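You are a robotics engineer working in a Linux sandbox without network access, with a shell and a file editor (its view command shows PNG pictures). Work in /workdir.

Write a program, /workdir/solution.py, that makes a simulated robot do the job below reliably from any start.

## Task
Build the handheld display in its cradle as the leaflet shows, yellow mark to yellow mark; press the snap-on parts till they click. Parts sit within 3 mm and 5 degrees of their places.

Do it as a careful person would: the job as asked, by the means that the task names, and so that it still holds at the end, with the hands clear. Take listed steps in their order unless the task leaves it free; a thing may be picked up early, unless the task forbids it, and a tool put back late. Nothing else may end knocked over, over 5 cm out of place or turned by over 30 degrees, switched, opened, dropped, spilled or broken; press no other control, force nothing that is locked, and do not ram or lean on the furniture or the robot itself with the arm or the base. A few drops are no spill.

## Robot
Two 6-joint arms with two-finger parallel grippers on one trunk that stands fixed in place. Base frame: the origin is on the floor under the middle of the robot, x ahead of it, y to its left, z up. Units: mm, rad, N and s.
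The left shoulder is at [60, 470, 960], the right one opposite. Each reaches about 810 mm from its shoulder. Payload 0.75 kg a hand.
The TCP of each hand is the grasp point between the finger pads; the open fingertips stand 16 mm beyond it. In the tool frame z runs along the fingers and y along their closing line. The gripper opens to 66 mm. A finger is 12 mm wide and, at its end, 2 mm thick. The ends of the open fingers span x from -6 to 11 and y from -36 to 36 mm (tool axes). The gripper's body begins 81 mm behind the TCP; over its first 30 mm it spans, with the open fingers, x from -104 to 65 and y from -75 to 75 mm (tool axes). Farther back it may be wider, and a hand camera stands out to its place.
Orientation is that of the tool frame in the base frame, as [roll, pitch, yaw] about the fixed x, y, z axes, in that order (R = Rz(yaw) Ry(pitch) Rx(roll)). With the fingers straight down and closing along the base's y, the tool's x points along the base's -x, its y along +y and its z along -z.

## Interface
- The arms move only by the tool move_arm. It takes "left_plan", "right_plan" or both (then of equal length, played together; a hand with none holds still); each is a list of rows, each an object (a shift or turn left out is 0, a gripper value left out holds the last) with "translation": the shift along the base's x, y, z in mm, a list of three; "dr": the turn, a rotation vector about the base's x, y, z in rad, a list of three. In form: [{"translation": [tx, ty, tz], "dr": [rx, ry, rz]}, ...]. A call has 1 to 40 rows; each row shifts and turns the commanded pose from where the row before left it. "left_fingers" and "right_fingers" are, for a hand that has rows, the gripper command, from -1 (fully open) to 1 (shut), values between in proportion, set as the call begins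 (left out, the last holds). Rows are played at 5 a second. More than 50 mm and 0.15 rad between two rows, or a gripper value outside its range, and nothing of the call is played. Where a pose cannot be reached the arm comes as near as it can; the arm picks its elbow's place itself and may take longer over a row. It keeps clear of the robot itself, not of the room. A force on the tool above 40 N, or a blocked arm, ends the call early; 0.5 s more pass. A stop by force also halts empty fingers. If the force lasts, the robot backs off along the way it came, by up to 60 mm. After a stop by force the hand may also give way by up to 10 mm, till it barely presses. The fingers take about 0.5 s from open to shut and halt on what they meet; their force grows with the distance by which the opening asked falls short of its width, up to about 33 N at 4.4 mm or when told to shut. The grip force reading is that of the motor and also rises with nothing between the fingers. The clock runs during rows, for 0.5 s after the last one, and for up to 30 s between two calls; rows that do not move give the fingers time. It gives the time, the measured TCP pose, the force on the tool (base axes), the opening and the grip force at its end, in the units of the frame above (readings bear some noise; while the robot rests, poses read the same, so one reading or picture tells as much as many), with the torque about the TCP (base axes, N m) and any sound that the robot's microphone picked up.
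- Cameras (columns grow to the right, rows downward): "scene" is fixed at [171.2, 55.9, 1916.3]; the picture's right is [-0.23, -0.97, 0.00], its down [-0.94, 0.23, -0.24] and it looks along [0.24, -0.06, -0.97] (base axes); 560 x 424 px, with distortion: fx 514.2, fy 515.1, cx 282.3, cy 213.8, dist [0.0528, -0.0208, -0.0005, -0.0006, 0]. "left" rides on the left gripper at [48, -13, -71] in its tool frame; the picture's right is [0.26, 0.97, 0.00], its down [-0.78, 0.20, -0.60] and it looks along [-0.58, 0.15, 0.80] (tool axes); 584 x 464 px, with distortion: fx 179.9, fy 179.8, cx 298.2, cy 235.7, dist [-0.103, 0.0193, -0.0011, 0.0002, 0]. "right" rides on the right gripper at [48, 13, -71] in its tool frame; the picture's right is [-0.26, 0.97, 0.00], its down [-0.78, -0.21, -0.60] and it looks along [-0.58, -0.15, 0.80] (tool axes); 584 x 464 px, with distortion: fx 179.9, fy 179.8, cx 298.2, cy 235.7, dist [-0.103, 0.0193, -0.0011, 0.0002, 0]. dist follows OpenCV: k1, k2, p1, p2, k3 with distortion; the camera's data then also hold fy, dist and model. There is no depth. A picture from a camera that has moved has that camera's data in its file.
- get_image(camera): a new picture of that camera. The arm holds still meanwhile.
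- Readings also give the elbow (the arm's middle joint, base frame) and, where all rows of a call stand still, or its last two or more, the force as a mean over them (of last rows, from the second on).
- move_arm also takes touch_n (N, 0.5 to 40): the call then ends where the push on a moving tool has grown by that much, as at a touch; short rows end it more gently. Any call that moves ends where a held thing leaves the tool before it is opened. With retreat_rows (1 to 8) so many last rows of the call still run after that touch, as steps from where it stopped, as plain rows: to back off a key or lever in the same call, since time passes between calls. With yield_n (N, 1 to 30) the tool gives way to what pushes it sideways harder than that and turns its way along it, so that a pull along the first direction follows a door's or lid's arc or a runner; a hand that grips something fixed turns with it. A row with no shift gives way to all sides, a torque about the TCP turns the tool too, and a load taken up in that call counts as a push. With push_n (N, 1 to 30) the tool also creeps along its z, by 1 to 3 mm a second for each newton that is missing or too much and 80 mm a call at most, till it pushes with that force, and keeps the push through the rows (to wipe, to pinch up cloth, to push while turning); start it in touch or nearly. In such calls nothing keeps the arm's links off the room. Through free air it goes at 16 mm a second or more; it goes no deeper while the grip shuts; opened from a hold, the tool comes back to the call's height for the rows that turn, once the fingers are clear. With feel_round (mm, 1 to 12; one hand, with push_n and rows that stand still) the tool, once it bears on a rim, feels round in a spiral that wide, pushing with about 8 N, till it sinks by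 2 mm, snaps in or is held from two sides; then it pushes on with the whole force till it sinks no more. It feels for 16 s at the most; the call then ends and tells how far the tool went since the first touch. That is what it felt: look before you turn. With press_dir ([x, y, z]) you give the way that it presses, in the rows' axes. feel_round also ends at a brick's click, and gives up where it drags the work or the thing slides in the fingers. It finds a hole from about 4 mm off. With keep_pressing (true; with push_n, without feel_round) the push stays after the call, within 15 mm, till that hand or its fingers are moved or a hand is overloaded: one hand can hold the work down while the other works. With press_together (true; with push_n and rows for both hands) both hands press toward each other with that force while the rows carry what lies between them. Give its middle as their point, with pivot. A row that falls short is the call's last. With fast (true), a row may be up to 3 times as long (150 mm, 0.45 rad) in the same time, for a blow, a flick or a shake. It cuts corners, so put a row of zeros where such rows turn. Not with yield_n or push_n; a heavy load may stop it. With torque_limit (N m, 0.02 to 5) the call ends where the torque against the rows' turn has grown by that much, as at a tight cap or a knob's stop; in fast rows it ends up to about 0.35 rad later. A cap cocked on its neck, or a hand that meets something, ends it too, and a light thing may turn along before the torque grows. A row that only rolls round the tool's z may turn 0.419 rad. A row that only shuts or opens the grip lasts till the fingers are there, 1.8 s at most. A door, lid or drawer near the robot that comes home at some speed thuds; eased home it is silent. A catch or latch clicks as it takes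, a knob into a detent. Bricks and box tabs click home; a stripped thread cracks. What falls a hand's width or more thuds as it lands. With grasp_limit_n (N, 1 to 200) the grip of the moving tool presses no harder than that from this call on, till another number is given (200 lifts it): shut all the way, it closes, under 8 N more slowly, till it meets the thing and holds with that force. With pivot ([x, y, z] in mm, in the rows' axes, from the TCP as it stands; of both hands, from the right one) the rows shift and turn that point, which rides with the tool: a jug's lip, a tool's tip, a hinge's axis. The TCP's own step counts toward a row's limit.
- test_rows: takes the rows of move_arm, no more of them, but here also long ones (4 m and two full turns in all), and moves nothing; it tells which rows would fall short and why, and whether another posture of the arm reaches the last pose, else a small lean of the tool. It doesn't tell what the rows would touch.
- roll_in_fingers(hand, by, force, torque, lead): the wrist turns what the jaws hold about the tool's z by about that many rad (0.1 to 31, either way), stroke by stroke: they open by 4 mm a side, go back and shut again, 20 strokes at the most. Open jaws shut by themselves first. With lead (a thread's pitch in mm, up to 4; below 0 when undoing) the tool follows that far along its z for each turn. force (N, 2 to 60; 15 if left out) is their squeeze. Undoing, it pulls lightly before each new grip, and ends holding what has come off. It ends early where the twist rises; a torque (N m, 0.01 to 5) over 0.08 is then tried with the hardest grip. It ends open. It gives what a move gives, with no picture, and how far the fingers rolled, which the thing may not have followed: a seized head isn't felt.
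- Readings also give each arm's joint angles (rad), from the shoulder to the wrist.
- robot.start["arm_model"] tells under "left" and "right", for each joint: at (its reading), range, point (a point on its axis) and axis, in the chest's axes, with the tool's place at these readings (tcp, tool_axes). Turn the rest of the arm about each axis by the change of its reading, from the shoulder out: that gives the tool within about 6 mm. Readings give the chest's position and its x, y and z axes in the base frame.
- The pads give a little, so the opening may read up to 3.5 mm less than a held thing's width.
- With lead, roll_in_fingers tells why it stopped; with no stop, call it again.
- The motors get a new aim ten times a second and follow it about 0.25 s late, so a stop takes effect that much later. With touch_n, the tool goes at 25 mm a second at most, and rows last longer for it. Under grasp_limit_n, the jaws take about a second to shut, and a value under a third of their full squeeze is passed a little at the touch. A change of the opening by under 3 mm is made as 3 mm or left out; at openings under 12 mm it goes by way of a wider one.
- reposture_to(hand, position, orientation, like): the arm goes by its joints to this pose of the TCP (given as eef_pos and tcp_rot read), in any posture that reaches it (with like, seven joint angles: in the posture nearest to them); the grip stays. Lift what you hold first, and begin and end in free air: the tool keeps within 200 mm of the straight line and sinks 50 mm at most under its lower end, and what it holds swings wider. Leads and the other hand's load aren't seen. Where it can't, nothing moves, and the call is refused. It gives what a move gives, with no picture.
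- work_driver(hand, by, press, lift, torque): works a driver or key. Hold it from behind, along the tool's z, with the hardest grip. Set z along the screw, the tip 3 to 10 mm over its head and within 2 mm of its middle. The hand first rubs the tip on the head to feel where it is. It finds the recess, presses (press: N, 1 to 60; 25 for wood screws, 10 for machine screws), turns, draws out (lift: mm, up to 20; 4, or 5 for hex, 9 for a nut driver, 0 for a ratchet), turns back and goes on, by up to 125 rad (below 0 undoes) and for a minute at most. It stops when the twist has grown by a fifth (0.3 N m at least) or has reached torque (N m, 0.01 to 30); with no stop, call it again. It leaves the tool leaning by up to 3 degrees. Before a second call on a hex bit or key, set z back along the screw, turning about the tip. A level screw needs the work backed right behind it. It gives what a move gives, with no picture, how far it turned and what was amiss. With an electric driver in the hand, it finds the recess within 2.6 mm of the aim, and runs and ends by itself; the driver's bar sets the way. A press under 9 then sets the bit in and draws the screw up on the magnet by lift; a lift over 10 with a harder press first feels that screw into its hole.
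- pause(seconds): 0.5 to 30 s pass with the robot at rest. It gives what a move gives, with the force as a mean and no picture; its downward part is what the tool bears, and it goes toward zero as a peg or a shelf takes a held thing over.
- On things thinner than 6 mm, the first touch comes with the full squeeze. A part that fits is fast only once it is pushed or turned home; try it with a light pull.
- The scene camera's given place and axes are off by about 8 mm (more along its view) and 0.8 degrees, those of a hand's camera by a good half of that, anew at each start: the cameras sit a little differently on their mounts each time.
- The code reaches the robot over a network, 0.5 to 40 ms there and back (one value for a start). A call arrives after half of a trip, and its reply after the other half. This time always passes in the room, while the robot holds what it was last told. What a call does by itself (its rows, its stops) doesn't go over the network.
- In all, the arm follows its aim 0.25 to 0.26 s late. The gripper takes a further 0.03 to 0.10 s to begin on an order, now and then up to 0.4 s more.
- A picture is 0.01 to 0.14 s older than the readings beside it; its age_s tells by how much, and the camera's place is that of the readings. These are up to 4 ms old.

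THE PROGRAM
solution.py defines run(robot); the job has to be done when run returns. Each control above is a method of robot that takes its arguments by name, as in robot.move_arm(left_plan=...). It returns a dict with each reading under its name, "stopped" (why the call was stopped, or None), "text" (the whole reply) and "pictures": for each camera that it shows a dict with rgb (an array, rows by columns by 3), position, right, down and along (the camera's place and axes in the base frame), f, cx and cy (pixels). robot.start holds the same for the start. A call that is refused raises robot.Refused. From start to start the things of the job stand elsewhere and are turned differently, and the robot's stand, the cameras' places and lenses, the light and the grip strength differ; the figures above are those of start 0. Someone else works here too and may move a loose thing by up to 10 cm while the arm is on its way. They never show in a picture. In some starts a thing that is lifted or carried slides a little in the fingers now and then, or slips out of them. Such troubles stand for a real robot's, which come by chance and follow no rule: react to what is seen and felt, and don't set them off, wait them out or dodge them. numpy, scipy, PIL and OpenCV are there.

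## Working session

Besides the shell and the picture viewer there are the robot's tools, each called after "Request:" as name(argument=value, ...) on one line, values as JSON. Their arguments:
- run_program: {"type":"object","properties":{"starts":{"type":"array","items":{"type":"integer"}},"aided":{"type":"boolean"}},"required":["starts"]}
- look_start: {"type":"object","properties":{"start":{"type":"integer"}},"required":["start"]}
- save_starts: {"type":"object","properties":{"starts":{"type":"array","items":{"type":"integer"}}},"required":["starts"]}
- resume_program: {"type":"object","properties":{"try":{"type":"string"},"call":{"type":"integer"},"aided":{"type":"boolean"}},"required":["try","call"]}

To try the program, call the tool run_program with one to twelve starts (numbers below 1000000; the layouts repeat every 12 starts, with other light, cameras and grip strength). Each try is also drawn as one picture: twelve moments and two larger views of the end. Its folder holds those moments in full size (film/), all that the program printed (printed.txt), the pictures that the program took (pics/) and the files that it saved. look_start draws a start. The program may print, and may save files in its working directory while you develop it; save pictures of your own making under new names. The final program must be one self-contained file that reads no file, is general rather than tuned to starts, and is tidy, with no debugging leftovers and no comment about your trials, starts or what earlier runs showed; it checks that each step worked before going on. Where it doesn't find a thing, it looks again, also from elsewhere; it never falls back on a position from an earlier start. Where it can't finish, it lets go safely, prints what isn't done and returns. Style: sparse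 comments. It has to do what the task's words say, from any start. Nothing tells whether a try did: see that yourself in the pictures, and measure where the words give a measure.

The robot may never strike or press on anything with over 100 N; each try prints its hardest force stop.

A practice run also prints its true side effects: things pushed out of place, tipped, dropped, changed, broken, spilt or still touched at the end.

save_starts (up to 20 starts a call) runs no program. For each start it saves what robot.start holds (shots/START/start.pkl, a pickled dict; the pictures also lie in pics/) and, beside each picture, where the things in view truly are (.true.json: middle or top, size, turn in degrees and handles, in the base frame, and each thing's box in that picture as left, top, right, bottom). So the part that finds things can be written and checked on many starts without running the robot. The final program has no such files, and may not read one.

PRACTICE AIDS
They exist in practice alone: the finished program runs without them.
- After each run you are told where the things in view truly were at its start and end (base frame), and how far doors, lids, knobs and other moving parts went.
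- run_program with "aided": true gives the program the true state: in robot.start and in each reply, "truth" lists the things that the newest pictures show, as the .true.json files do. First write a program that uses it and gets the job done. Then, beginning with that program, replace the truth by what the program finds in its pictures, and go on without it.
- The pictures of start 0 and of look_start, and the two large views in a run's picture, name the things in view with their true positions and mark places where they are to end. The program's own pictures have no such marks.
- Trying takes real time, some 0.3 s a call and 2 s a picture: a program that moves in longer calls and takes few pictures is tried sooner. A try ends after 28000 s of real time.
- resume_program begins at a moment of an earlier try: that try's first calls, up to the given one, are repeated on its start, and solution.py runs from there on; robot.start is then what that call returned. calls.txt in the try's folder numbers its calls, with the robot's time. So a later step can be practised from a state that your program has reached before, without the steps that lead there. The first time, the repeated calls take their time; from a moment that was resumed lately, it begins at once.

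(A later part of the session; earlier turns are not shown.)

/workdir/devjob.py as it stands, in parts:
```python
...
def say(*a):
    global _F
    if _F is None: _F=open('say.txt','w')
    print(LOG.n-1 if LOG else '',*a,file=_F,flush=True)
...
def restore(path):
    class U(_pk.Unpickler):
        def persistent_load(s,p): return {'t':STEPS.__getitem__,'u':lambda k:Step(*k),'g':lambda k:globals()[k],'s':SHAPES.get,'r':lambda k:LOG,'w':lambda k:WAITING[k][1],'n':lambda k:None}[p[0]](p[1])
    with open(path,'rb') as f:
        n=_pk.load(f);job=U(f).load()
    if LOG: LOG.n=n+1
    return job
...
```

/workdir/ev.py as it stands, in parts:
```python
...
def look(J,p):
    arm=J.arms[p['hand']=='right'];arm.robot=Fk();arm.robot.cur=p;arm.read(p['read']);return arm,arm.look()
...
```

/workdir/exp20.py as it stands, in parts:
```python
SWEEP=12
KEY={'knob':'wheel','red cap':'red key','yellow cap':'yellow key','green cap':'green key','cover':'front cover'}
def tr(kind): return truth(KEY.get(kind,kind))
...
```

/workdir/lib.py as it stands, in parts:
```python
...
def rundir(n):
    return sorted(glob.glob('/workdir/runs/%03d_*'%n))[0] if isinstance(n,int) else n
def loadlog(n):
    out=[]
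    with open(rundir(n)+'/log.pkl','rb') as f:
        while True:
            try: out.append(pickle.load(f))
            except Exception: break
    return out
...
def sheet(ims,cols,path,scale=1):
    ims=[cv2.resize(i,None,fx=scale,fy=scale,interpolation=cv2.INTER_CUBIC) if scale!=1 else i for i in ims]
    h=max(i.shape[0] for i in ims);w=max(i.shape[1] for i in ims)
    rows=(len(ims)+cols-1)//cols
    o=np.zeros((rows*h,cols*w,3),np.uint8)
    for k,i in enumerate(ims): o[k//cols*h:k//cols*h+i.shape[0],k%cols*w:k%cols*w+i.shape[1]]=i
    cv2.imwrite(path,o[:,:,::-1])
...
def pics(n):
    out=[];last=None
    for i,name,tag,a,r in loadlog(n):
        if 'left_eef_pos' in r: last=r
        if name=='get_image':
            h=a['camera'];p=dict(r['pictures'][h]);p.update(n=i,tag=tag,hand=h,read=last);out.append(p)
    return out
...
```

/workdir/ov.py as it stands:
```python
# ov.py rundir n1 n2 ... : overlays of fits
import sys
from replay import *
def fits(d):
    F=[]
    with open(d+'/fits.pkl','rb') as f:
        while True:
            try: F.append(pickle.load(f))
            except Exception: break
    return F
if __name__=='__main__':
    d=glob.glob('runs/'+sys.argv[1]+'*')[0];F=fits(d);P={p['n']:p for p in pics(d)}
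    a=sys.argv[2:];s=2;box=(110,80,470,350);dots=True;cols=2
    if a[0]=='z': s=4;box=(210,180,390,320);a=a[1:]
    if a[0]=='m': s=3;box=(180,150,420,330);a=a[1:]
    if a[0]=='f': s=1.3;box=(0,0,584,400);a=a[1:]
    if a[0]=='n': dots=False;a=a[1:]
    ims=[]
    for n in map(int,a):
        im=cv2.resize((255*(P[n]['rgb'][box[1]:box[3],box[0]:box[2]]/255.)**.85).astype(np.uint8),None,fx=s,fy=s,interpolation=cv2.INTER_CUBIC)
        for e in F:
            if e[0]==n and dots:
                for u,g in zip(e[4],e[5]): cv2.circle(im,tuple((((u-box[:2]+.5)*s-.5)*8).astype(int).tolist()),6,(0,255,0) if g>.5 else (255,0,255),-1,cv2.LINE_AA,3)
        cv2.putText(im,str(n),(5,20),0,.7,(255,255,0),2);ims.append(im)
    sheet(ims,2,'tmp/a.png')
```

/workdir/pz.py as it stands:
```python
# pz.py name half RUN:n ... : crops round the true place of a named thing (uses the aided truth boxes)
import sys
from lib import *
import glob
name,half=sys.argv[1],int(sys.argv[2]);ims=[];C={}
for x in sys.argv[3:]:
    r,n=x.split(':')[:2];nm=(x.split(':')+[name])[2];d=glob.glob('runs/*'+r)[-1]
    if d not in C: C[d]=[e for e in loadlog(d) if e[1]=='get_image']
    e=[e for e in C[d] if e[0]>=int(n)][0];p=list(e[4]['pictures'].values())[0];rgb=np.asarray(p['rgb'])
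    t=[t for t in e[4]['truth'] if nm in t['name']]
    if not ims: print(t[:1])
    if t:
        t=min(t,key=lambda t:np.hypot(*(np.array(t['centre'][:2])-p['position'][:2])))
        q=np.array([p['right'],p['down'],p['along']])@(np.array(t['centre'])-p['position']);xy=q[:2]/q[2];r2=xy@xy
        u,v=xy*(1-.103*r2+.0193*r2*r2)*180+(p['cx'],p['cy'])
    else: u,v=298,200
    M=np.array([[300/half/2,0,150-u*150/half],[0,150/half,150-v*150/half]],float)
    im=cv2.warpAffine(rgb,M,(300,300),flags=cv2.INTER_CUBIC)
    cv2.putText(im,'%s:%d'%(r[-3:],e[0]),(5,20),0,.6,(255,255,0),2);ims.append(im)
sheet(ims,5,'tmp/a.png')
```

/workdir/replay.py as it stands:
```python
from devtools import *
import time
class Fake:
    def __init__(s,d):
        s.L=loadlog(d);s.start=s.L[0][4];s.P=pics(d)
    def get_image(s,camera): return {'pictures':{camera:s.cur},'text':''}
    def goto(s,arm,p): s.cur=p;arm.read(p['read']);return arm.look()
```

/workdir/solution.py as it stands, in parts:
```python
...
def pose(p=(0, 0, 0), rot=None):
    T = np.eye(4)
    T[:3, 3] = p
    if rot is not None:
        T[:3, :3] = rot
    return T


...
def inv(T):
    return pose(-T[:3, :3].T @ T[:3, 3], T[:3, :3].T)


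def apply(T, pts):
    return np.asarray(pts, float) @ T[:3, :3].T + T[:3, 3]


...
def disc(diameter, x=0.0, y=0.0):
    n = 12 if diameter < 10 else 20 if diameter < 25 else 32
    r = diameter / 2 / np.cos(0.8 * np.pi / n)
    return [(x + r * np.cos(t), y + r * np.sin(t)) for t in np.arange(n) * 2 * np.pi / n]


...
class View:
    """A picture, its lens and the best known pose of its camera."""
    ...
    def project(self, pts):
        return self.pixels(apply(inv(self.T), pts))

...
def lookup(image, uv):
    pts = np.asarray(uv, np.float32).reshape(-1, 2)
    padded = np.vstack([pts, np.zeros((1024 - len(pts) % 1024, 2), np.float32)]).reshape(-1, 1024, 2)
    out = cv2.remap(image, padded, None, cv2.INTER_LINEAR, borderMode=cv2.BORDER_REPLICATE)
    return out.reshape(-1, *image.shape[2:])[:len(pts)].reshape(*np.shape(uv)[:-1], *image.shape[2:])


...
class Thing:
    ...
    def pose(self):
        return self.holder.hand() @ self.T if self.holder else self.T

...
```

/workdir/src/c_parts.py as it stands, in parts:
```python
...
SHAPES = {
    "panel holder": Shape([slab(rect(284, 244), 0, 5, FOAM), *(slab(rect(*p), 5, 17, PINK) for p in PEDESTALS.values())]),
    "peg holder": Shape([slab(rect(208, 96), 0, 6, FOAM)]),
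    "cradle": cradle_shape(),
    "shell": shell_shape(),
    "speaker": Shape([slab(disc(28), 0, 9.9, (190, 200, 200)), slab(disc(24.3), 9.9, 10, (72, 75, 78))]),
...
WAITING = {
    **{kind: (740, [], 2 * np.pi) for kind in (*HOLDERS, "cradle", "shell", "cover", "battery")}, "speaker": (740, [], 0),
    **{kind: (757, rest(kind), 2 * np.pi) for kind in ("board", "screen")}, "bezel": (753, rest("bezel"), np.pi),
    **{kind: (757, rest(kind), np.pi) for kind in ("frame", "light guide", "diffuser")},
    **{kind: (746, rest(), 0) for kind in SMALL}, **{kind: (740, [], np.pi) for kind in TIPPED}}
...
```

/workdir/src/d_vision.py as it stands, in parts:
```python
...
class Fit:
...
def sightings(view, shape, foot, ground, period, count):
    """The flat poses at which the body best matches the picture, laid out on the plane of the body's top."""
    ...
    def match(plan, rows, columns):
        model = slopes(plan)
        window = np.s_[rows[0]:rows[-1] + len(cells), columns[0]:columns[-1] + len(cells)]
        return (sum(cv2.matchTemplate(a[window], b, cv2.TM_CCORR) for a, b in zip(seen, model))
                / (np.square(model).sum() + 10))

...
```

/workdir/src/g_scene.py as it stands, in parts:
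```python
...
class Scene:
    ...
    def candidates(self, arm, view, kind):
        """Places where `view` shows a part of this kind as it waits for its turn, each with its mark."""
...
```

```bash
cd /workdir && cat /tmp/bash_jobs.1000/7bc5c3cc2905/stdout | tail -8; grep -v "  see\|nudge" runs/040_start161/say.txt | head -24; for d in runs/034* runs/039* runs/040*; do echo -n "${d: -3}: "; grep -E "^[0-9]+ [a-z ]+ \[[-0-9. ]+\] -?[0-9]+ [0-9.]+" $d/say.txt | awk '{k=$2; if ($3 !~ /\[/) k=k$3; printf "%s=%s ", substr(k,1,4), $NF}'; echo; done
```

```text
159 1092 screen off 4.5 score 0.81 [1 0 0]
159 1095 screen off 0.0 score 0.78 [2 1 0]
160 277 spacer off 0.1 score 0.94 [1 0 0]
160 1569 screen off 7.0 score 0.79 [0 0 0]
160 1572 screen off 0.1 score 0.78 [3 0 0]
161 1965 knob off 8.4 score 0.00 [2 2 2]
162 1589 knob off 0.0 score 0.65 [3 0 1]
{'shell': array([132,   0,   0,   0]), 'battery': array([132,   0,   0,   0]), 'spacer': array([138,   1,   0,   0]), 'board': array([132,   0,   0,   0]), 'frame': array([114,   0,   0,   0]), 'light guide': array([114,   0,   0,   0]), 'diffuser': array([96,  0,  0,  0]), 'screen': array([102,   8,   1,   0]), 'bezel': array([84,  1,  1,  0]), 'cover': array([96,  0,  0,  0]), 'red cap': array([96,  0,  0,  0]), 'knob': array([63,  8,  3,  3]), 'speaker': array([135,   0,   0,   0])}
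5 cradle mark 0.7331825022329193
27 cradle mark 0.7413484152848288
46 diffuser [430.3 250.4 757. ] 90 0.87
46 light guide [430.7 343.6 757. ] 87 0.86
46 bezel [515.1 251.4 753. ] 90 0.82
46 spacer [ 624.8 -303.3  746. ] 0 0.76
46 speaker [ 431.3 -430.   740. ] 0 0.75
46 screen [429.1 160.  757. ] -87 0.67
46 battery [ 325.2 -397.2  740. ] -118 0.66
46 frame [345.8 156.8 757. ] 90 0.63
46 spacer [ 610.3 -253.7  746. ] 0 0.63
46 spacer [ 640.1 -353.   746. ] 0 0.63
46 cover [ 531.4 -233.8  740. ] -88 0.58
46 knob [ 703.7 -388.9  746. ] 0 0.52
46 shell [ 438.9 -230.   740. ] -78 0.48
46 green cap [ 689.  -339.3  746. ] 0 0.46
46 board [345.1 301.8 757. ] -88 0.45
46 red cap [ 658.5 -239.8  746. ] 0 0.38
46 yellow cap [ 673.3 -289.6  746. ] 0 0.36
46 spacer [703.2 177.4 746. ] 0 0.23
46 chosen [1, 3, 4, 6, 8, 14]
46 CHECKPOINT 0
46 shell right [ 30.   0. 180. 180.]
62   gripped 57.1 22.2 [-7.5 -1.9  3.9]
136: diff=0.84 ligh=0.8 spac=0.73 fram=0.72 spac=0.69 spea=0.68 beze=0.65 scre=0.63 spac=0.62 batt=0.59 spac=0.58 cove=0.55 knob=0.55 gree=0.54 boar=0.53 shel=0.52 redc=0.44 yell=0.36 
140: diff=0.82 ligh=0.75 batt=0.72 spea=0.69 spac=0.68 spac=0.66 fram=0.64 beze=0.63 cove=0.62 spac=0.6 scre=0.55 spac=0.55 knob=0.52 boar=0.51 gree=0.4 yell=0.38 redc=0.37 shel=0.28 
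142: diff=0.88 ligh=0.78 spea=0.77 spac=0.77 beze=0.71 scre=0.71 spac=0.7 spac=0.63 fram=0.63 spac=0.61 batt=0.6 cove=0.58 shel=0.54 boar=0.5 knob=0.49 gree=0.48 redc=0.41 
143: diff=0.85 ligh=0.78 fram=0.73 spea=0.71 beze=0.71 spac=0.7 spac=0.69 spac=0.67 spac=0.65 scre=0.65 cove=0.6 batt=0.58 boar=0.55 yell=0.54 gree=0.53 knob=0.51 redc=0.44 shel=0.43 
144: diff=0.84 beze=0.76 ligh=0.7 batt=0.7 spea=0.66 fram=0.62 cove=0.53 spac=0.53 spac=0.47 scre=0.41 boar=0.4 spac=0.38 yell=0.38 spac=0.37 shel=0.29 knob=0.27 gree=0.24 redc=0.23 
145: diff=0.87 ligh=0.83 beze=0.74 spea=0.73 batt=0.7 spac=0.69 fram=0.68 scre=0.67 spac=0.64 gree=0.59 cove=0.58 spac=0.58 spac=0.55 knob=0.55 redc=0.52 yell=0.48 shel=0.45 boar=0.44 
146: diff=0.82 ligh=0.81 spac=0.72 beze=0.7 spea=0.7 spac=0.67 fram=0.66 batt=0.65 cove=0.64 spac=0.64 scre=0.59 yell=0.59 spac=0.58 knob=0.52 shel=0.51 gree=0.46 boar=0.38 redc=0.38 
147: diff=0.86 ligh=0.84 beze=0.8 batt=0.75 spac=0.74 spac=0.67 spea=0.67 spac=0.65 scre=0.65 fram=0.64 knob=0.62 spac=0.6 cove=0.56 gree=0.5 boar=0.48 yell=0.46 shel=0.46 redc=0.45 
148: diff=0.87 ligh=0.77 fram=0.74 spea=0.69 scre=0.66 spac=0.65 batt=0.6 spac=0.59 beze=0.58 cove=0.57 spac=0.57 gree=0.57 spac=0.55 boar=0.51 yell=0.49 shel=0.49 knob=0.48 redc=0.47 
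149: diff=0.83 spea=0.76 spac=0.71 gree=0.66 spac=0.65 spac=0.65 ligh=0.65 batt=0.63 fram=0.63 redc=0.6 beze=0.6 spac=0.59 knob=0.58 scre=0.57 yell=0.55 cove=0.52 shel=0.45 boar=0.36 
150: diff=0.88 ligh=0.81 fram=0.8 beze=0.76 spac=0.75 batt=0.71 spac=0.7 spea=0.69 spac=0.65 spac=0.61 scre=0.6 boar=0.58 gree=0.54 knob=0.52 cove=0.52 shel=0.45 redc=0.44 yell=0.33 
151: diff=0.8 ligh=0.79 fram=0.68 scre=0.66 beze=0.59 batt=0.57 spea=0.56 spac=0.51 spac=0.5 boar=0.48 spac=0.45 spac=0.44 cove=0.43 gree=0.38 shel=0.35 yell=0.33 redc=0.32 knob=0.29 
152: diff=0.87 ligh=0.83 spea=0.74 beze=0.73 fram=0.69 spac=0.67 spac=0.67 spac=0.65 batt=0.64 cove=0.63 spac=0.58 boar=0.54 gree=0.52 scre=0.49 redc=0.49 knob=0.46 shel=0.46 yell=0.42 
153: diff=0.73 ligh=0.72 spea=0.68 spac=0.6 fram=0.58 spac=0.56 spac=0.55 spac=0.54 scre=0.53 redc=0.5 beze=0.48 knob=0.46 batt=0.43 cove=0.42 shel=0.42 gree=0.4 yell=0.39 boar=0.33 
154: diff=0.89 ligh=0.86 spea=0.78 scre=0.76 beze=0.75 spac=0.73 spac=0.73 spac=0.71 spac=0.69 fram=0.68 gree=0.67 redc=0.62 knob=0.61 yell=0.58 cove=0.58 boar=0.56 shel=0.51 batt=0.4 
155: diff=0.87 ligh=0.78 beze=0.73 fram=0.73 spea=0.72 spac=0.69 spac=0.69 spac=0.65 cove=0.65 scre=0.64 spac=0.62 batt=0.56 boar=0.55 yell=0.53 knob=0.46 gree=0.43 shel=0.42 redc=0.37 
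156: diff=0.9 ligh=0.86 spac=0.8 beze=0.79 spea=0.77 spac=0.7 batt=0.7 fram=0.69 spac=0.66 spac=0.65 knob=0.61 cove=0.57 yell=0.51 gree=0.51 scre=0.49 boar=0.47 redc=0.47 shel=0.31 
157: diff=0.83 ligh=0.8 fram=0.71 spea=0.69 beze=0.68 spac=0.67 scre=0.66 spac=0.66 spac=0.66 gree=0.62 spac=0.6 redc=0.59 batt=0.59 yell=0.55 knob=0.54 cove=0.52 shel=0.4 boar=0.39 
158: diff=0.84 spac=0.78 spac=0.76 beze=0.76 ligh=0.76 scre=0.7 spac=0.69 fram=0.68 spea=0.67 yell=0.66 spac=0.65 cove=0.63 batt=0.6 knob=0.54 gree=0.48 shel=0.47 redc=0.42 boar=0.36 
159: diff=0.89 ligh=0.85 spea=0.77 beze=0.76 scre=0.72 fram=0.71 spac=0.71 spac=0.66 spac=0.65 spac=0.64 gree=0.58 cove=0.57 boar=0.54 yell=0.54 knob=0.53 redc=0.51 batt=0.46 shel=0.38 
160: diff=0.85 ligh=0.81 spac=0.77 spea=0.74 spac=0.74 spac=0.73 fram=0.73 spac=0.71 beze=0.7 scre=0.69 cove=0.61 gree=0.61 knob=0.58 redc=0.56 boar=0.53 yell=0.5 shel=0.45 batt=0.44 
161: diff=0.87 ligh=0.86 beze=0.82 spac=0.76 spea=0.75 scre=0.67 batt=0.66 fram=0.63 spac=0.63 spac=0.63 cove=0.58 knob=0.52 shel=0.48 gree=0.46 boar=0.45 redc=0.38 yell=0.36 spac=0.23 
162: diff=0.84 fram=0.8 spea=0.74 batt=0.68 ligh=0.67 spac=0.61 spac=0.61 beze=0.6 spac=0.58 scre=0.56 gree=0.54 boar=0.54 cove=0.53 spac=0.52 knob=0.46 shel=0.46 redc=0.46 yell=0.34 
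163: diff=0.86 ligh=0.79 beze=0.73 scre=0.72 fram=0.71 batt=0.63 spea=0.61 spac=0.57 spac=0.54 cove=0.53 spac=0.52 boar=0.5 yell=0.48 spac=0.48 gree=0.47 redc=0.45 shel=0.43 knob=0.37 
```

```bash
cd /workdir && cat > t67.py <<'E'
from ev import *
from ov import fits
import re
r,kind=sys.argv[1],sys.argv[2]
d=glob.glob('runs/*'+r)[-1];S.LOG=None;J=S.restore(d+'/cp_0.pkl')
P=[p for p in pics(d) if p['n']<47 and p['hand']=='right'][-4:]
ims=[]
for p in P:
    arm,v=look(J,p)
    foot,ground,period=S.WAITING[kind]
    print(p['n'],[T[:2,3].round().tolist() for T in S.sightings(v,S.SHAPES[kind],foot,ground,period,9)])
    print('   ',[(round(float(m),2),T[:2,3].round().tolist()) for m,T,_ in J.candidates(arm,v,kind)])
    ims.append(p['rgb'][:400])
sheet(ims,2,'tmp/a.png')
E
python3 t67.py 161 spacer
```

```text
39 [[511.0, -252.0], [508.0, -231.0], [508.0, -222.0], [508.0, -239.0], [510.0, -245.0], [448.0, -250.0], [508.0, -213.0], [432.0, -166.0], [508.0, -205.0]]
    [(0.01, [509.0, -255.0]), (0.01, [508.0, -232.0]), (0.01, [508.0, -222.0]), (0.01, [508.0, -239.0]), (0.01, [509.0, -245.0]), (0.01, [507.0, -213.0]), (0.01, [507.0, -205.0])]
41 [[610.0, -254.0], [448.0, -256.0], [433.0, -172.0], [656.0, -222.0], [510.0, -250.0], [476.0, -187.0], [554.0, -248.0], [509.0, -167.0], [454.0, -255.0]]
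    [(0.64, [610.0, -254.0])]
43 [[624.0, -303.0], [448.0, -262.0], [639.0, -354.0], [639.0, -414.0], [705.0, -392.0], [334.0, -381.0], [344.0, -382.0], [696.0, -364.0], [340.0, -389.0]]
    [(0.76, [625.0, -303.0]), (0.63, [640.0, -353.0])]
45 [[344.0, -387.0], [336.0, -385.0], [468.0, -638.0], [368.0, -643.0], [324.0, -335.0], [632.0, -456.0], [493.0, -463.0], [506.0, -643.0], [548.0, -645.0]]
    []
```

View /workdir/tmp/a.png

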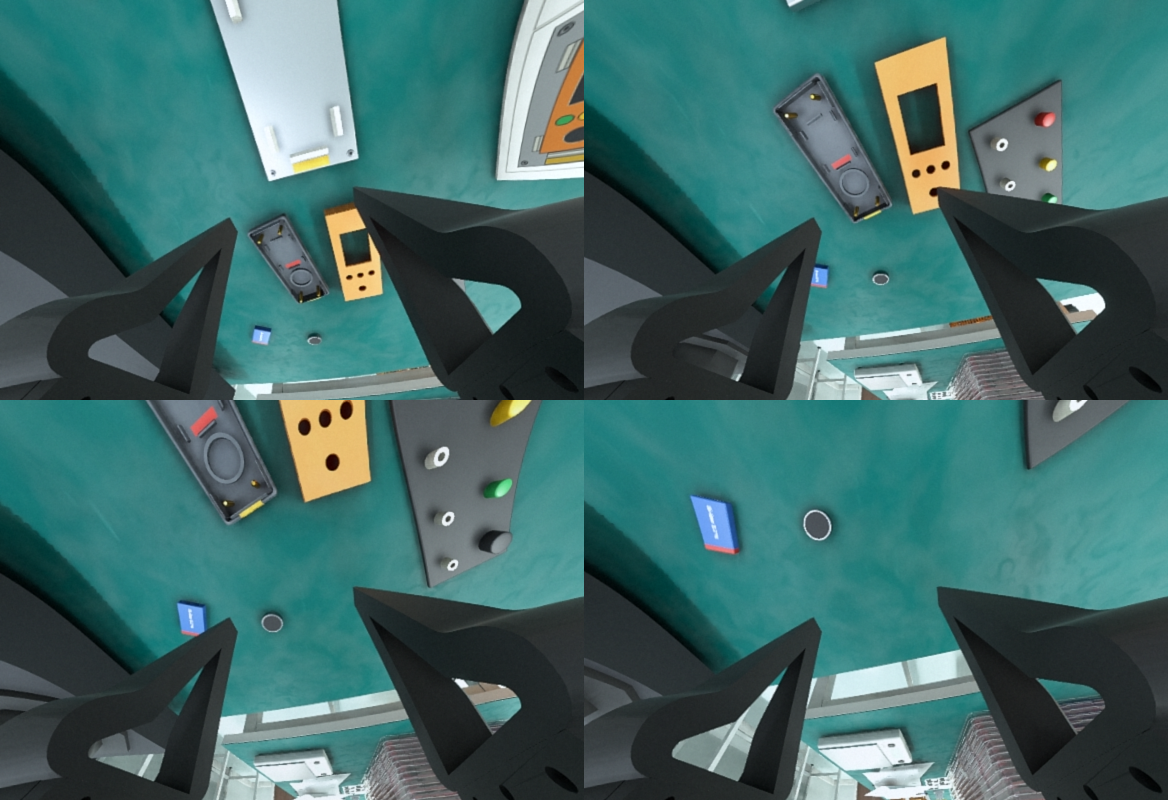

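```bash
cd /workdir && cat > ad.py <<'E'
# ad.py RUN : adoptions against truth
import sys,re
from lib import *
KEY={'knob':'wheel','red cap':'red key','yellow cap':'yellow key','green cap':'green key','cover':'front cover'}
for d in sorted(glob.glob('/workdir/runs/'+sys.argv[1]+'*')):
    T={e[0]:e[4].get('truth',[]) for e in loadlog(d) if e[1]=='get_image'}
    print('==',d[-12:]);looks=0
    for l in open(d+'/say.txt'):
        if ' sight ' in l: looks+=1
        if m:=re.match(r'(\d+) +adopt ([a-z ]+) ([\d.]+) \[(.*?)\] (\S+) (\S+)',l):
            n=int(m.group(1));kind=m.group(2);base=kind.replace('tipped ','').replace('flipped ','');p=np.array(m.group(4).split(),float)
            t=[t for k in sorted(T) if n-12<=k<=n+6 for t in T[k] if KEY.get(base,base) in t['name']]
            t=min(t,key=lambda t:np.hypot(*(p[:2]-t['centre'][:2]))) if t else None
            e=np.hypot(*(p[:2]-t['centre'][:2])) if t else -1
            print(' ',n,'%2d looks'%looks,kind,m.group(3),p.round(),m.group(5),m.group(6),'| PHANTOM' if e>16 else '|',(t['centre'],t.get('yaw'),t.get('tilt')) if t else '?');looks=0
E
python3 ad.py 040
```

```text
== 040_start156
  121  2 looks speaker 0.79 [ 440. -401.  740.] 0 0 | ([442.0, -398.0, 745.0], -121.0, 0)
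  283  2 looks spacer 0.74 [382.  -6. 740.] 0 0 | ([381.0, -4.0, 746.0], -58.0, 0)
  545  2 looks frame 0.81 [502.   8. 771.] 90 0 | ([501.0, 11.0, 776.0], -90.0, 0)
  606  2 looks light guide 0.7 [501.   7. 775.] 90 0 | ([501.0, 9.0, 776.0], -89.0, 0)
  739  2 looks screen 0.74 [394. 185. 756.] -100 0 | ([392.0, 187.0, 758.0], -99.0, 0)
  902  2 looks cover 0.7 [463.  -8. 767.] -77 43 | ([455.0, -5.0, 775.0], -79.0, 44)
  913  2 looks cover 0.69 [464.  -8. 767.] -77 43 | ([455.0, -5.0, 775.0], -79.0, 44)
  922  2 looks cover 0.68 [463.  -8. 766.] -77 43 | ([455.0, -5.0, 775.0], -79.0, 44)
  933  2 looks cover 0.68 [463.  -8. 767.] -77 43 | ([455.0, -5.0, 775.0], -79.0, 44)
  942  2 looks cover 0.68 [463.  -8. 767.] -77 43 | ([455.0, -5.0, 775.0], -79.0, 44)
  953  2 looks cover 0.7 [463.  -8. 767.] -77 43 | ([455.0, -5.0, 775.0], -79.0, 44)
  962  2 looks cover 0.7 [463.  -8. 766.] -77 43 | ([455.0, -5.0, 775.0], -79.0, 44)
== 040_start157
  60  2 looks shell 0.61 [ 400. -102.  740.] -75 0 | ([400.0, -105.0, 752.0], -75.0, 0)
  163  9 looks speaker 0.77 [ 511. -356.  740.] 0 0 | ([510.0, -359.0, 745.0], -103.0, 0)
  272  2 looks battery 0.78 [391.   8. 739.] -89 1 | ([391.0, 4.0, 745.0], -89.0, 0)
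  397  2 looks spacer 0.72 [394.  -3. 740.] 0 0 | ([394.0, -8.0, 746.0], -71.0, 0)
  667  3 looks light guide 0.83 [475. 152. 744.] 89 7 | ([474.0, 146.0, 746.0], -92.0, 8)
  892 14 looks screen 0.33 [ 525. -185.  759.] 83 5 | PHANTOM ([510.0, 217.0, 766.0], -75.0, 90)
  1042 29 looks screen 0.24 [ 525. -185.  759.] 83 6 | PHANTOM ([510.0, 217.0, 766.0], -75.0, 90)
  1189 24 looks bezel 0.33 [576. 337. 752.] 106 11 | ([576.0, 331.0, 757.0], -75.0, 6)
  1430  2 looks tipped yellow cap 0.57 [ 673. -277.  746.] 114 0 | ([672.0, -282.0, 752.0], 24.0, 95)
  1488  2 looks tipped yellow cap 0.7 [383.  -5. 740.] 91 0 | ([382.0, -9.0, 746.0], 0.0, 95)
  1544  2 looks yellow cap 0.66 [382. -14. 740.] 0 0 | ([381.0, -18.0, 746.0], -160.0, 0)
== 040_start158
  125  2 looks speaker 0.78 [ 426. -148.  740.] 0 0 | ([424.0, -151.0, 745.0], -11.0, 0)
  224  2 looks battery 0.81 [403. -36. 739.] -93 1 | ([403.0, -40.0, 745.0], -94.0, 0)
  310  2 looks tipped spacer 0.78 [368. -48. 740.] 61 0 | ([368.0, -52.0, 746.0], 150.0, 90)
  353  2 looks spacer 0.72 [380.   1. 740.] 0 0 | ([381.0, -3.0, 746.0], 23.0, 0)
  476  2 looks tipped spacer 0.79 [434. -17. 740.] 168 0 | ([435.0, -21.0, 746.0], -102.0, 90)
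  522  2 looks spacer 0.73 [380.   1. 740.] 0 0 | ([381.0, -3.0, 746.0], 52.0, 0)
  759 17 looks flipped board 0.25 [446.  -1. 739.] 91 8 | ([434.0, -9.0, 780.0], -90.0, 25)
  881 20 looks flipped board 0.23 [442. -10. 738.] 91 8 | ([431.0, -9.0, 780.0], -90.0, 22)
  967 13 looks board 0.6 [342. 566. 739.] -98 0 | ([348.0, 564.0, 754.0], -98.0, 0)
  983  2 looks board 0.61 [342. 566. 739.] -98 0 | ([348.0, 564.0, 754.0], -98.0, 0)
  999  2 looks board 0.6 [342. 566. 739.] -98 0 | ([348.0, 564.0, 754.0], -98.0, 0)
  1011  2 looks board 0.61 [342. 565. 739.] -98 0 | ([348.0, 564.0, 754.0], -98.0, 0)
  1026  2 looks board 0.62 [342. 566. 739.] -98 0 | ([348.0, 564.0, 754.0], -98.0, 0)
  1065  2 looks board 0.68 [396. 348. 757.] -73 0 | ([400.0, 345.0, 771.0], -74.0, 0)
== 040_start159
  77  2 looks shell 0.61 [ 364. -238.  740.] -99 1 | ([365.0, -239.0, 752.0], -99.0, 0)
  107  2 looks shell 0.62 [ 363. -239.  740.] -100 0 | ([364.0, -239.0, 752.0], -100.0, 0)
  249  2 looks battery 0.81 [380.  -2. 740.] -90 0 | ([382.0, -1.0, 745.0], -90.0, 0)
  511  2 looks board 0.66 [498. -10. 766.] -90 0 | ([499.0, -10.0, 818.0], -90.0, 0)
  657 12 looks light guide 0.33 [526. 311. 751.] 60 18 | ([529.0, 307.0, 753.0], -121.0, 16)
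  703  5 looks light guide 0.57 [530. 302. 750.] 68 20 | ([530.0, 300.0, 747.0], -111.0, 0)
  753  7 looks light guide 0.47 [535. 311. 753.] 64 20 | ([530.0, 300.0, 747.0], -111.0, 0)
  784  2 looks light guide 0.68 [525. 290. 755.] 67 11 | ([525.0, 289.0, 747.0], -113.0, 0)
  811  2 looks light guide 0.61 [524. 291. 756.] 67 11 | ([525.0, 289.0, 747.0], -113.0, 0)
  848  2 looks light guide 0.62 [532. 422. 761.] 70 7 | ([535.0, 420.0, 758.0], -108.0, 0)
  1054  7 looks diffuser 0.6 [498.  12. 778.] -90 0 | ([500.0, 10.0, 778.0], -90.0, 180)
  1118  2 looks screen 0.85 [377. -18. 740.] -89 0 | ([379.0, -20.0, 741.0], -89.0, 0)
  1155  2 looks screen 0.7 [466. 247. 756.] -111 1 | ([468.0, 244.0, 758.0], -111.0, 0)
  1278 10 looks bezel 0.32 [565. 308. 753.] 71 8 | ([568.0, 306.0, 756.0], -109.0, 8)
  1695 10 looks tipped knob 0.36 [ 300. -155.  740.] 120 0 | ?
  1790  8 looks knob 0.39 [380.   5. 740.] 0 0 | ?
  1885 10 looks knob 0.34 [381. -17. 740.] 0 0 | ?
  1973 15 looks tipped knob 0.3 [383. -16. 740.] 94 0 | ?
  2076  9 looks knob 0.36 [379.   4. 740.] 0 0 | ?
== 040_start160
  60  2 looks shell 0.66 [ 392. -124.  740.] -76 0 | ([399.0, -123.0, 752.0], -76.0, 0)
  90  2 looks shell 0.65 [ 391. -125.  740.] -76 0 | ([398.0, -123.0, 752.0], -76.0, 0)
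  439  2 looks spacer 0.76 [377.  -2. 740.] 0 0 | ([383.0, -1.0, 746.0], -60.0, 0)
  536  2 looks board 0.72 [462. 340. 757.] -86 0 | ([468.0, 338.0, 771.0], -86.0, 0)
  702  5 looks light guide 0.55 [555. 294. 754.] 93 4 | PHANTOM ([496.0, 9.0, 779.0], -92.0, 10)
  792 16 looks light guide 0.5 [489.  11. 783.] 82 18 | ([496.0, 9.0, 779.0], -92.0, 10)
  868 12 looks light guide 0.3 [555. 294. 756.] 92 4 | PHANTOM ([496.0, 9.0, 779.0], -92.0, 10)
  1016  2 looks light guide 0.8 [551. 386. 757.] 92 0 | PHANTOM ([498.0, 8.0, 779.0], -91.0, 10)
  1182  2 looks light guide 0.8 [554. 387. 757.] 92 0 | PHANTOM ([498.0, 8.0, 779.0], -91.0, 9)
  1327 13 looks light guide 0.28 [493.  10. 774.] -91 0 | ([500.0, 9.0, 776.0], -91.0, 0)
  1503  6 looks diffuser 0.56 [492.   7. 780.] 88 3 | ([498.0, 12.0, 778.0], -91.0, 0)
  1591  2 looks screen 0.67 [558. 203. 757.] -89 1 | ([563.0, 202.0, 758.0], -89.0, 0)
  1831  2 looks tipped red cap 0.72 [ 689. -257.  740.] 3 0 | ([695.0, -257.0, 746.0], 83.0, 95)
  1877  2 looks tipped red cap 0.74 [375.  -9. 740.] 89 0 | ([382.0, -9.0, 746.0], 171.0, 95)
  1932  2 looks red cap 0.73 [373. -16. 740.] 0 0 | ([380.0, -17.0, 746.0], 63.0, 0)
  2215 10 looks knob 0.34 [374.  -4. 740.] 0 0 | ?
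== 040_start161
  141  2 looks speaker 0.8 [376.  -9. 740.] 0 0 | ([380.0, -9.0, 745.0], -63.0, 0)
  300  2 looks tipped spacer 0.81 [ 389. -145.  740.] 131 0 | ([393.0, -146.0, 746.0], -139.0, 90)
  343  2 looks spacer 0.73 [378. -16. 740.] 0 0 | ([381.0, -17.0, 746.0], 18.0, 180)
  419  2 looks tipped spacer 0.79 [399. -29. 740.] 123 0 | ([402.0, -30.0, 746.0], 32.0, 90)
  462  2 looks spacer 0.74 [376. -14. 740.] 0 0 | ([379.0, -16.0, 746.0], -113.0, 180)
  607 10 looks tipped spacer 0.39 [502. 282. 758.] 2 0 | PHANTOM ([515.0, 49.0, 760.0], -98.0, 180)
  679  8 looks tipped spacer 0.4 [487. 220. 745.] 174 0 | PHANTOM ([486.0, 49.0, 760.0], 41.0, 180)
  775  8 looks tipped spacer 0.51 [485. 281. 745.] 90 0 | PHANTOM ([486.0, 49.0, 760.0], 41.0, 180)
  840  8 looks tipped spacer 0.43 [489. 217. 745.] 176 0 | PHANTOM ([486.0, 49.0, 760.0], 41.0, 180)
  925 13 looks tipped spacer 0.34 [523. 215. 745.] 0 0 | PHANTOM ([515.0, 49.0, 760.0], -98.0, 180)
  1012 14 looks tipped spacer 0.39 [489. 277. 745.] 7 0 | PHANTOM ([486.0, 49.0, 760.0], 41.0, 180)
  1088  9 looks spacer 0.73 [ 655. -403.  746.] 0 0 | ([658.0, -405.0, 752.0], -74.0, 0)
  1205  2 looks frame 0.89 [344. 157. 758.] 88 1 | ([348.0, 156.0, 763.0], -92.0, 0)
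  1504  4 looks bezel 0.81 [407.  14. 740.] 3 1 | ([410.0, 13.0, 743.0], 2.0, 0)
  1547  2 looks bezel 0.83 [376.  -9. 740.] 90 1 | ([380.0, -10.0, 743.0], 90.0, 0)
  1585  2 looks bezel 0.59 [517. 251. 752.] 90 0 | ([521.0, 250.0, 756.0], 90.0, 0)
  1742  2 looks red cap 0.73 [382.  -1. 740.] 0 0 | ([385.0, -2.0, 746.0], -59.0, 0)
  1782  2 looks red cap 0.71 [376.  -8. 740.] 0 0 | ([380.0, -9.0, 746.0], -60.0, 0)
== 040_start162
  116  2 looks speaker 0.81 [ 507. -392.  740.] 0 0 | ([503.0, -392.0, 745.0], -76.0, 0)
  376  2 looks spacer 0.63 [488. -70. 758.] -90 0 | ([485.0, -70.0, 760.0], -58.0, 0)
  490  2 looks frame 0.85 [490. 207. 758.] 112 0 | ([487.0, 207.0, 763.0], -68.0, 0)
  955  2 looks tipped red cap 0.7 [ 663. -220.  746.] 142 0 | ([660.0, -221.0, 752.0], -126.0, 88)
  994  2 looks tipped red cap 0.74 [382. -11. 740.] 89 0 | ([379.0, -11.0, 746.0], -178.0, 88)
  1053  2 looks red cap 0.7 [383. -17. 740.] 0 0 | ([380.0, -18.0, 746.0], -24.0, 180)
  1097  2 looks tipped red cap 0.68 [383. -16. 740.] 89 0 | ([380.0, -15.0, 746.0], 179.0, 95)
  1158  2 looks red cap 0.71 [384. -15. 740.] 0 0 | ([381.0, -15.0, 746.0], -12.0, 180)
  1202  2 looks tipped red cap 0.72 [383.  -4. 740.] 91 0 | ([380.0, -4.0, 746.0], 179.0, 95)
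  1262  2 looks red cap 0.71 [382. -17. 740.] 0 0 | ([379.0, -17.0, 746.0], 11.0, 0)
  1283  2 looks red cap 0.69 [344.  17. 740.] 0 0 | ([341.0, 17.0, 746.0], -14.0, 0)
  1467  2 looks green cap 0.67 [ 674. -328.  746.] 0 0 | ?
  1655 10 looks knob 0.35 [383.  -3. 740.] 0 0 | ?
== 040_start163
  191  2 looks battery 0.74 [ 398. -355.  739.] -62 4 | ([409.0, -349.0, 745.0], -62.0, 0)
  456  2 looks board 0.62 [381. -11. 740.] -90 0 | ([389.0, -7.0, 754.0], -90.0, 0)
  734  2 looks screen 0.69 [490.   5. 782.] -91 4 | ([499.0, 9.0, 798.0], -90.0, 10)
  836  2 looks bezel 0.73 [373. -21. 739.] 90 1 | ([381.0, -17.0, 743.0], -89.0, 0)
  875  2 looks bezel 0.73 [372. -12. 740.] 90 1 | ([380.0, -8.0, 743.0], -90.0, 0)
  927  4 looks bezel 0.5 [619. 277. 754.] 91 4 | ([624.0, 283.0, 757.0], -89.0, 4)
  1021  2 looks cover 0.76 [ 513. -227.  740.] -96 0 | ([522.0, -222.0, 751.0], -96.0, 0)
  1147  6 looks red cap 0.44 [508. -42. 786.] 0 0 | ([516.0, -37.0, 794.0], -81.0, 0)
```

```bash
cd /workdir && grep -h "compare\|adopt .*\(cap\|knob\)\|retrieve .*\(cap\|knob\)" runs/040_start157/say.txt runs/040_start159/say.txt runs/040_start160/say.txt runs/040_start162/say.txt | cut -c1-140; python3 pz.py "red key" 22 162:999 162:1002 162:1004 162:1102 162:1106 162:1207 162:1211 160:1836 160:1840 160:1882 160:1886 157:1493:yellow 157:1497:yellow 157:1435:yellow 157:1439:yellow
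```

```text
273   compare battery flipped battery 1.18
1430   adopt tipped yellow cap 0.57 [ 672.6 -276.8  745.9] 114 0
1436   compare tipped yellow cap tipped yellow cap 0.88
1442   compare tipped yellow cap tipped yellow cap 0.85
1442 retrieve tipped yellow cap right 6.3 12.0 (3, np.float64(2.9508670131795025)) 14 90.0 32.0 False 10.0
1488   adopt tipped yellow cap 0.7 [382.8  -4.8 740. ] 91 0
1495   compare tipped yellow cap tipped yellow cap 0.85
1502   compare tipped yellow cap tipped yellow cap 0.81
1502 retrieve tipped yellow cap right 0.6 12.901734026359005 (3, np.float64(2.9508670131795025)) 14 180.0 38.0 True 10.0
1544   adopt yellow cap 0.66 [381.8 -13.7 740. ] 0 0
1545   compare yellow cap flipped yellow cap 5.64
250   compare battery flipped battery 1.05
1695   adopt tipped knob 0.36 [ 300.4 -154.8  740. ] 120 0
1704   compare tipped knob tipped knob 1.04
1709   compare tipped knob tipped knob 0.98
1709 retrieve tipped knob left 4.2 21.67088137239989 (3, np.float64(7.335440686199945)) 14 180.0 38.0 True 14.3
1790   adopt knob 0.39 [379.6   5.1 740. ] 0 0
1795   compare knob flipped knob 0.6
1795 retrieve flipped knob right 0.6 21.67088137239989 (3, np.float64(4.450000000000001)) 14 270.0 38.0 True 11.5
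1885   adopt knob 0.34 [380.8 -17.4 740. ] 0 0
1889   compare knob flipped knob 1.15
1973   adopt tipped knob 0.3 [382.7 -16.  740. ] 94 0
1984   compare tipped knob tipped knob 1.04
1991   compare tipped knob tipped knob 0.97
1991 retrieve tipped knob left 1.1 21.67088137239989 (3, np.float64(7.335440686199945)) 14 180.0 38.0 True 14.3
2076   adopt knob 0.36 [379.1   4.3 740. ] 0 0
2081   compare knob flipped knob 1.26
1831   adopt tipped red cap 0.72 [ 689.1 -257.2  740. ] 3 0
1832 retrieve tipped red cap right 6.9 12.901734026359005 (3, np.float64(2.9508670131795025)) 14 0.0 32.0 False 10.0
1877   adopt tipped red cap 0.74 [374.9  -8.7 740. ] 89 0
1883   compare tipped red cap tipped red cap 0.87
1890   compare tipped red cap tipped red cap 0.83
1890 retrieve tipped red cap right 1.2 12.901734026359005 (3, np.float64(2.9508670131795025)) 14 180.0 38.0 True 10.0
1932   adopt red cap 0.73 [373.4 -16.  740. ] 0 0
1933   compare red cap flipped red cap 2.84
2215   adopt knob 0.34 [374.4  -4.2 740. ] 0 0
2219   compare knob flipped knob 1.66
955   adopt tipped red cap 0.7 [ 663.2 -220.3  746. ] 142 0
956 retrieve tipped red cap right 5.1 12.0 (3, np.float64(2.9508670131795025)) 14 270.0 32.0 False 10.0
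994   adopt tipped red cap 0.74 [382.3 -10.8 740. ] 89 0
1001   compare tipped red cap tipped red cap 0.97
1009   compare tipped red cap tipped red cap 0.84
1009 retrieve tipped red cap right 1.0 12.901734026359005 (3, np.float64(2.9508670131795025)) 14 180.0 38.0 True 10.0
1053   adopt red cap 0.7 [383.4 -17.4 740. ] 0 0
1054   compare red cap flipped red cap 0.58
1054 retrieve flipped red cap right 0.5 12.901734026359005 (3, np.float64(2.5)) 14 255.0 38.0 True 9.5
1097   adopt tipped red cap 0.68 [383.2 -15.7 740. ] 89 0
1104   compare tipped red cap tipped red cap 0.94
1112   compare tipped red cap tipped red cap 0.85
1112 retrieve tipped red cap right 0.6 12.901734026359005 (3, np.float64(2.9508670131795025)) 14 180.0 38.0 True 10.0
1158   adopt red cap 0.71 [384.3 -15.1 740. ] 0 0
1159   compare red cap flipped red cap 0.54
1159 retrieve flipped red cap left 0.4 12.901734026359005 (3, np.float64(2.5)) 14 90.0 38.0 True 9.5
1202   adopt tipped red cap 0.72 [383.4  -4.2 740. ] 91 0
1209   compare tipped red cap tipped red cap 0.77
1217   compare tipped red cap tipped red cap 0.81
1217 retrieve tipped red cap right 0.6 12.901734026359005 (3, np.float64(2.9508670131795025)) 14 180.0 38.0 True 10.0
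1262   adopt red cap 0.71 [382.5 -17.2 740. ] 0 0
1263   compare red cap flipped red cap 4.41
1283   adopt red cap 0.69 [343.8  17.1 740. ] 0 0
1284   compare red cap flipped red cap 3.29
1467   adopt green cap 0.67 [ 673.9 -328.3  746. ] 0 0
1468   compare green cap flipped green cap 3.69
1655   adopt knob 0.35 [383.2  -2.9 740. ] 0 0
1659   compare knob flipped knob 2.14
[{'name': 'red key cap', 'centre': [379.0, -11.0, 746.0], 'size': [13.0, 13.0, 12.0], 'yaw': -178.0, 'tilt': 88, 'foot_top_z': [737.0, 755.0]}]
```

View /workdir/tmp/a.png

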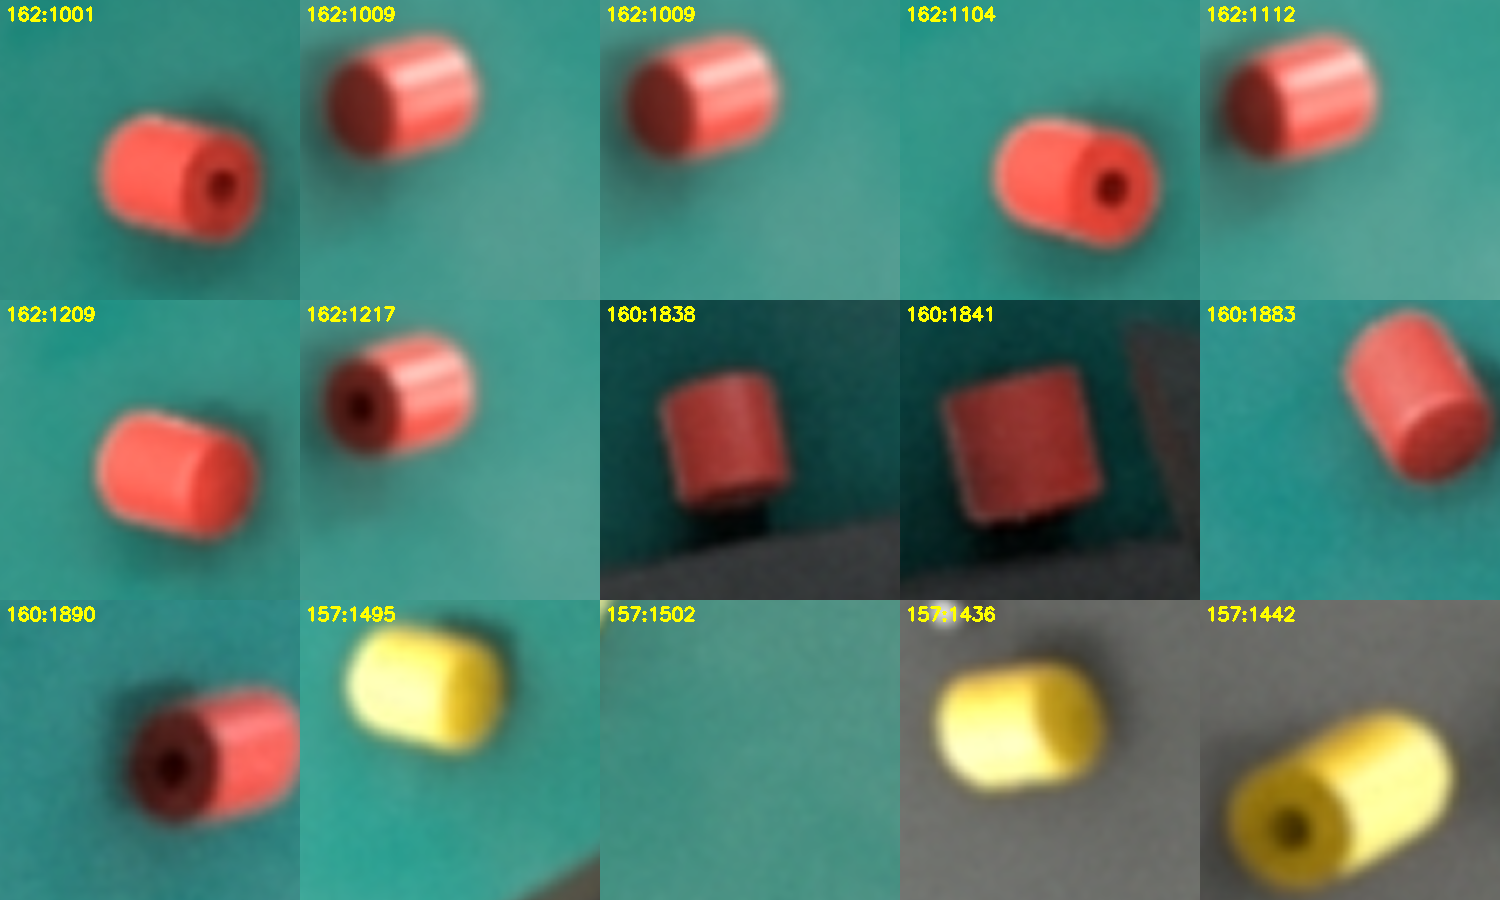

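```bash
cd /workdir && cat > t68.py <<'E'
from ov import *
import re
from solution import *
def dimple(view, T, x):
    """How much darker than a ring round it the middle of an end face is."""
    spots = np.array([(x, y, z) for y, z in product(np.arange(-1.5, 1.6, 0.5), repeat=2)])
    pts = spots[:, None] + np.array([(0, 0, 0), *((0, *p) for p in disc(8))])
    grey = lookup(view.rgb, view.project(apply(T, pts))).sum(2) + 15
    return (grey[:, 0] / np.percentile(grey[:, 1:], 20, axis=1)).min()
for r in ('157','159','160','162'):
    d='runs/040_start'+r;F=fits(d);P={p['n']:p for p in pics(d)}
    for l in open(d+'/say.txt'):
        if 'compare tipped' in l:
            n=int(l.split()[0]);e=[e for e in F if e[0]==n and 'tipped' in e[2]][-1];v=View(P[n]);v.T=e[6];sh=SHAPES[e[2]]
            side=np.sign(apply(inv(e[7]),v.T[:3,3])[0])
            print(r,l.strip(),e[3],side,'%.2f'%dimple(v,e[7]@pose((0,0,sh.face/2)),side*sh.high[0]))
E
python3 t68.py; python3 - <<'E'
from ov import *
from solution import *
d='runs/040_start159';F=fits(d);P={p['n']:p for p in pics(d)};ims=[]
for n in(1704,1709,1984,1991,1795,1889,2081):
    e=[e for e in F if e[0]==n and 'knob' in e[2]][-1];u,v=e[4].mean(0);half=30
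    M=np.array([[150/half,0,150-u*150/half],[0,150/half,150-v*150/half]],float)
    im=cv2.warpAffine((255*(P[n]['rgb']/255.)**.6).astype(np.uint8),M,(300,300),flags=cv2.INTER_CUBIC);cv2.putText(im,str(n),(5,20),0,.6,(255,255,0),2);ims.append(im)
sheet(ims,4,'tmp/a.png')
E
```

```text
157 1436   compare tipped yellow cap tipped yellow cap 0.88 True -1.0 1.09
157 1442   compare tipped yellow cap tipped yellow cap 0.85 True 1.0 0.50
157 1495   compare tipped yellow cap tipped yellow cap 0.85 True -1.0 1.15
157 1502   compare tipped yellow cap tipped yellow cap 0.81 True 1.0 0.39
159 1704   compare tipped knob tipped knob 1.04 True -1.0 0.97
159 1709   compare tipped knob tipped knob 0.98 True 1.0 0.33
159 1984   compare tipped knob tipped knob 1.04 True -1.0 0.70
159 1991   compare tipped knob tipped knob 0.97 True 1.0 0.96
160 1883   compare tipped red cap tipped red cap 0.87 True -1.0 1.02
160 1890   compare tipped red cap tipped red cap 0.83 True 1.0 0.38
162 1001   compare tipped red cap tipped red cap 0.97 True -1.0 0.54
162 1009   compare tipped red cap tipped red cap 0.84 True 1.0 0.91
162 1104   compare tipped red cap tipped red cap 0.94 True -1.0 0.42
162 1112   compare tipped red cap tipped red cap 0.85 True 1.0 1.01
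162 1209   compare tipped red cap tipped red cap 0.77 True -1.0 1.11
162 1217   compare tipped red cap tipped red cap 0.81 True 1.0 0.42
```

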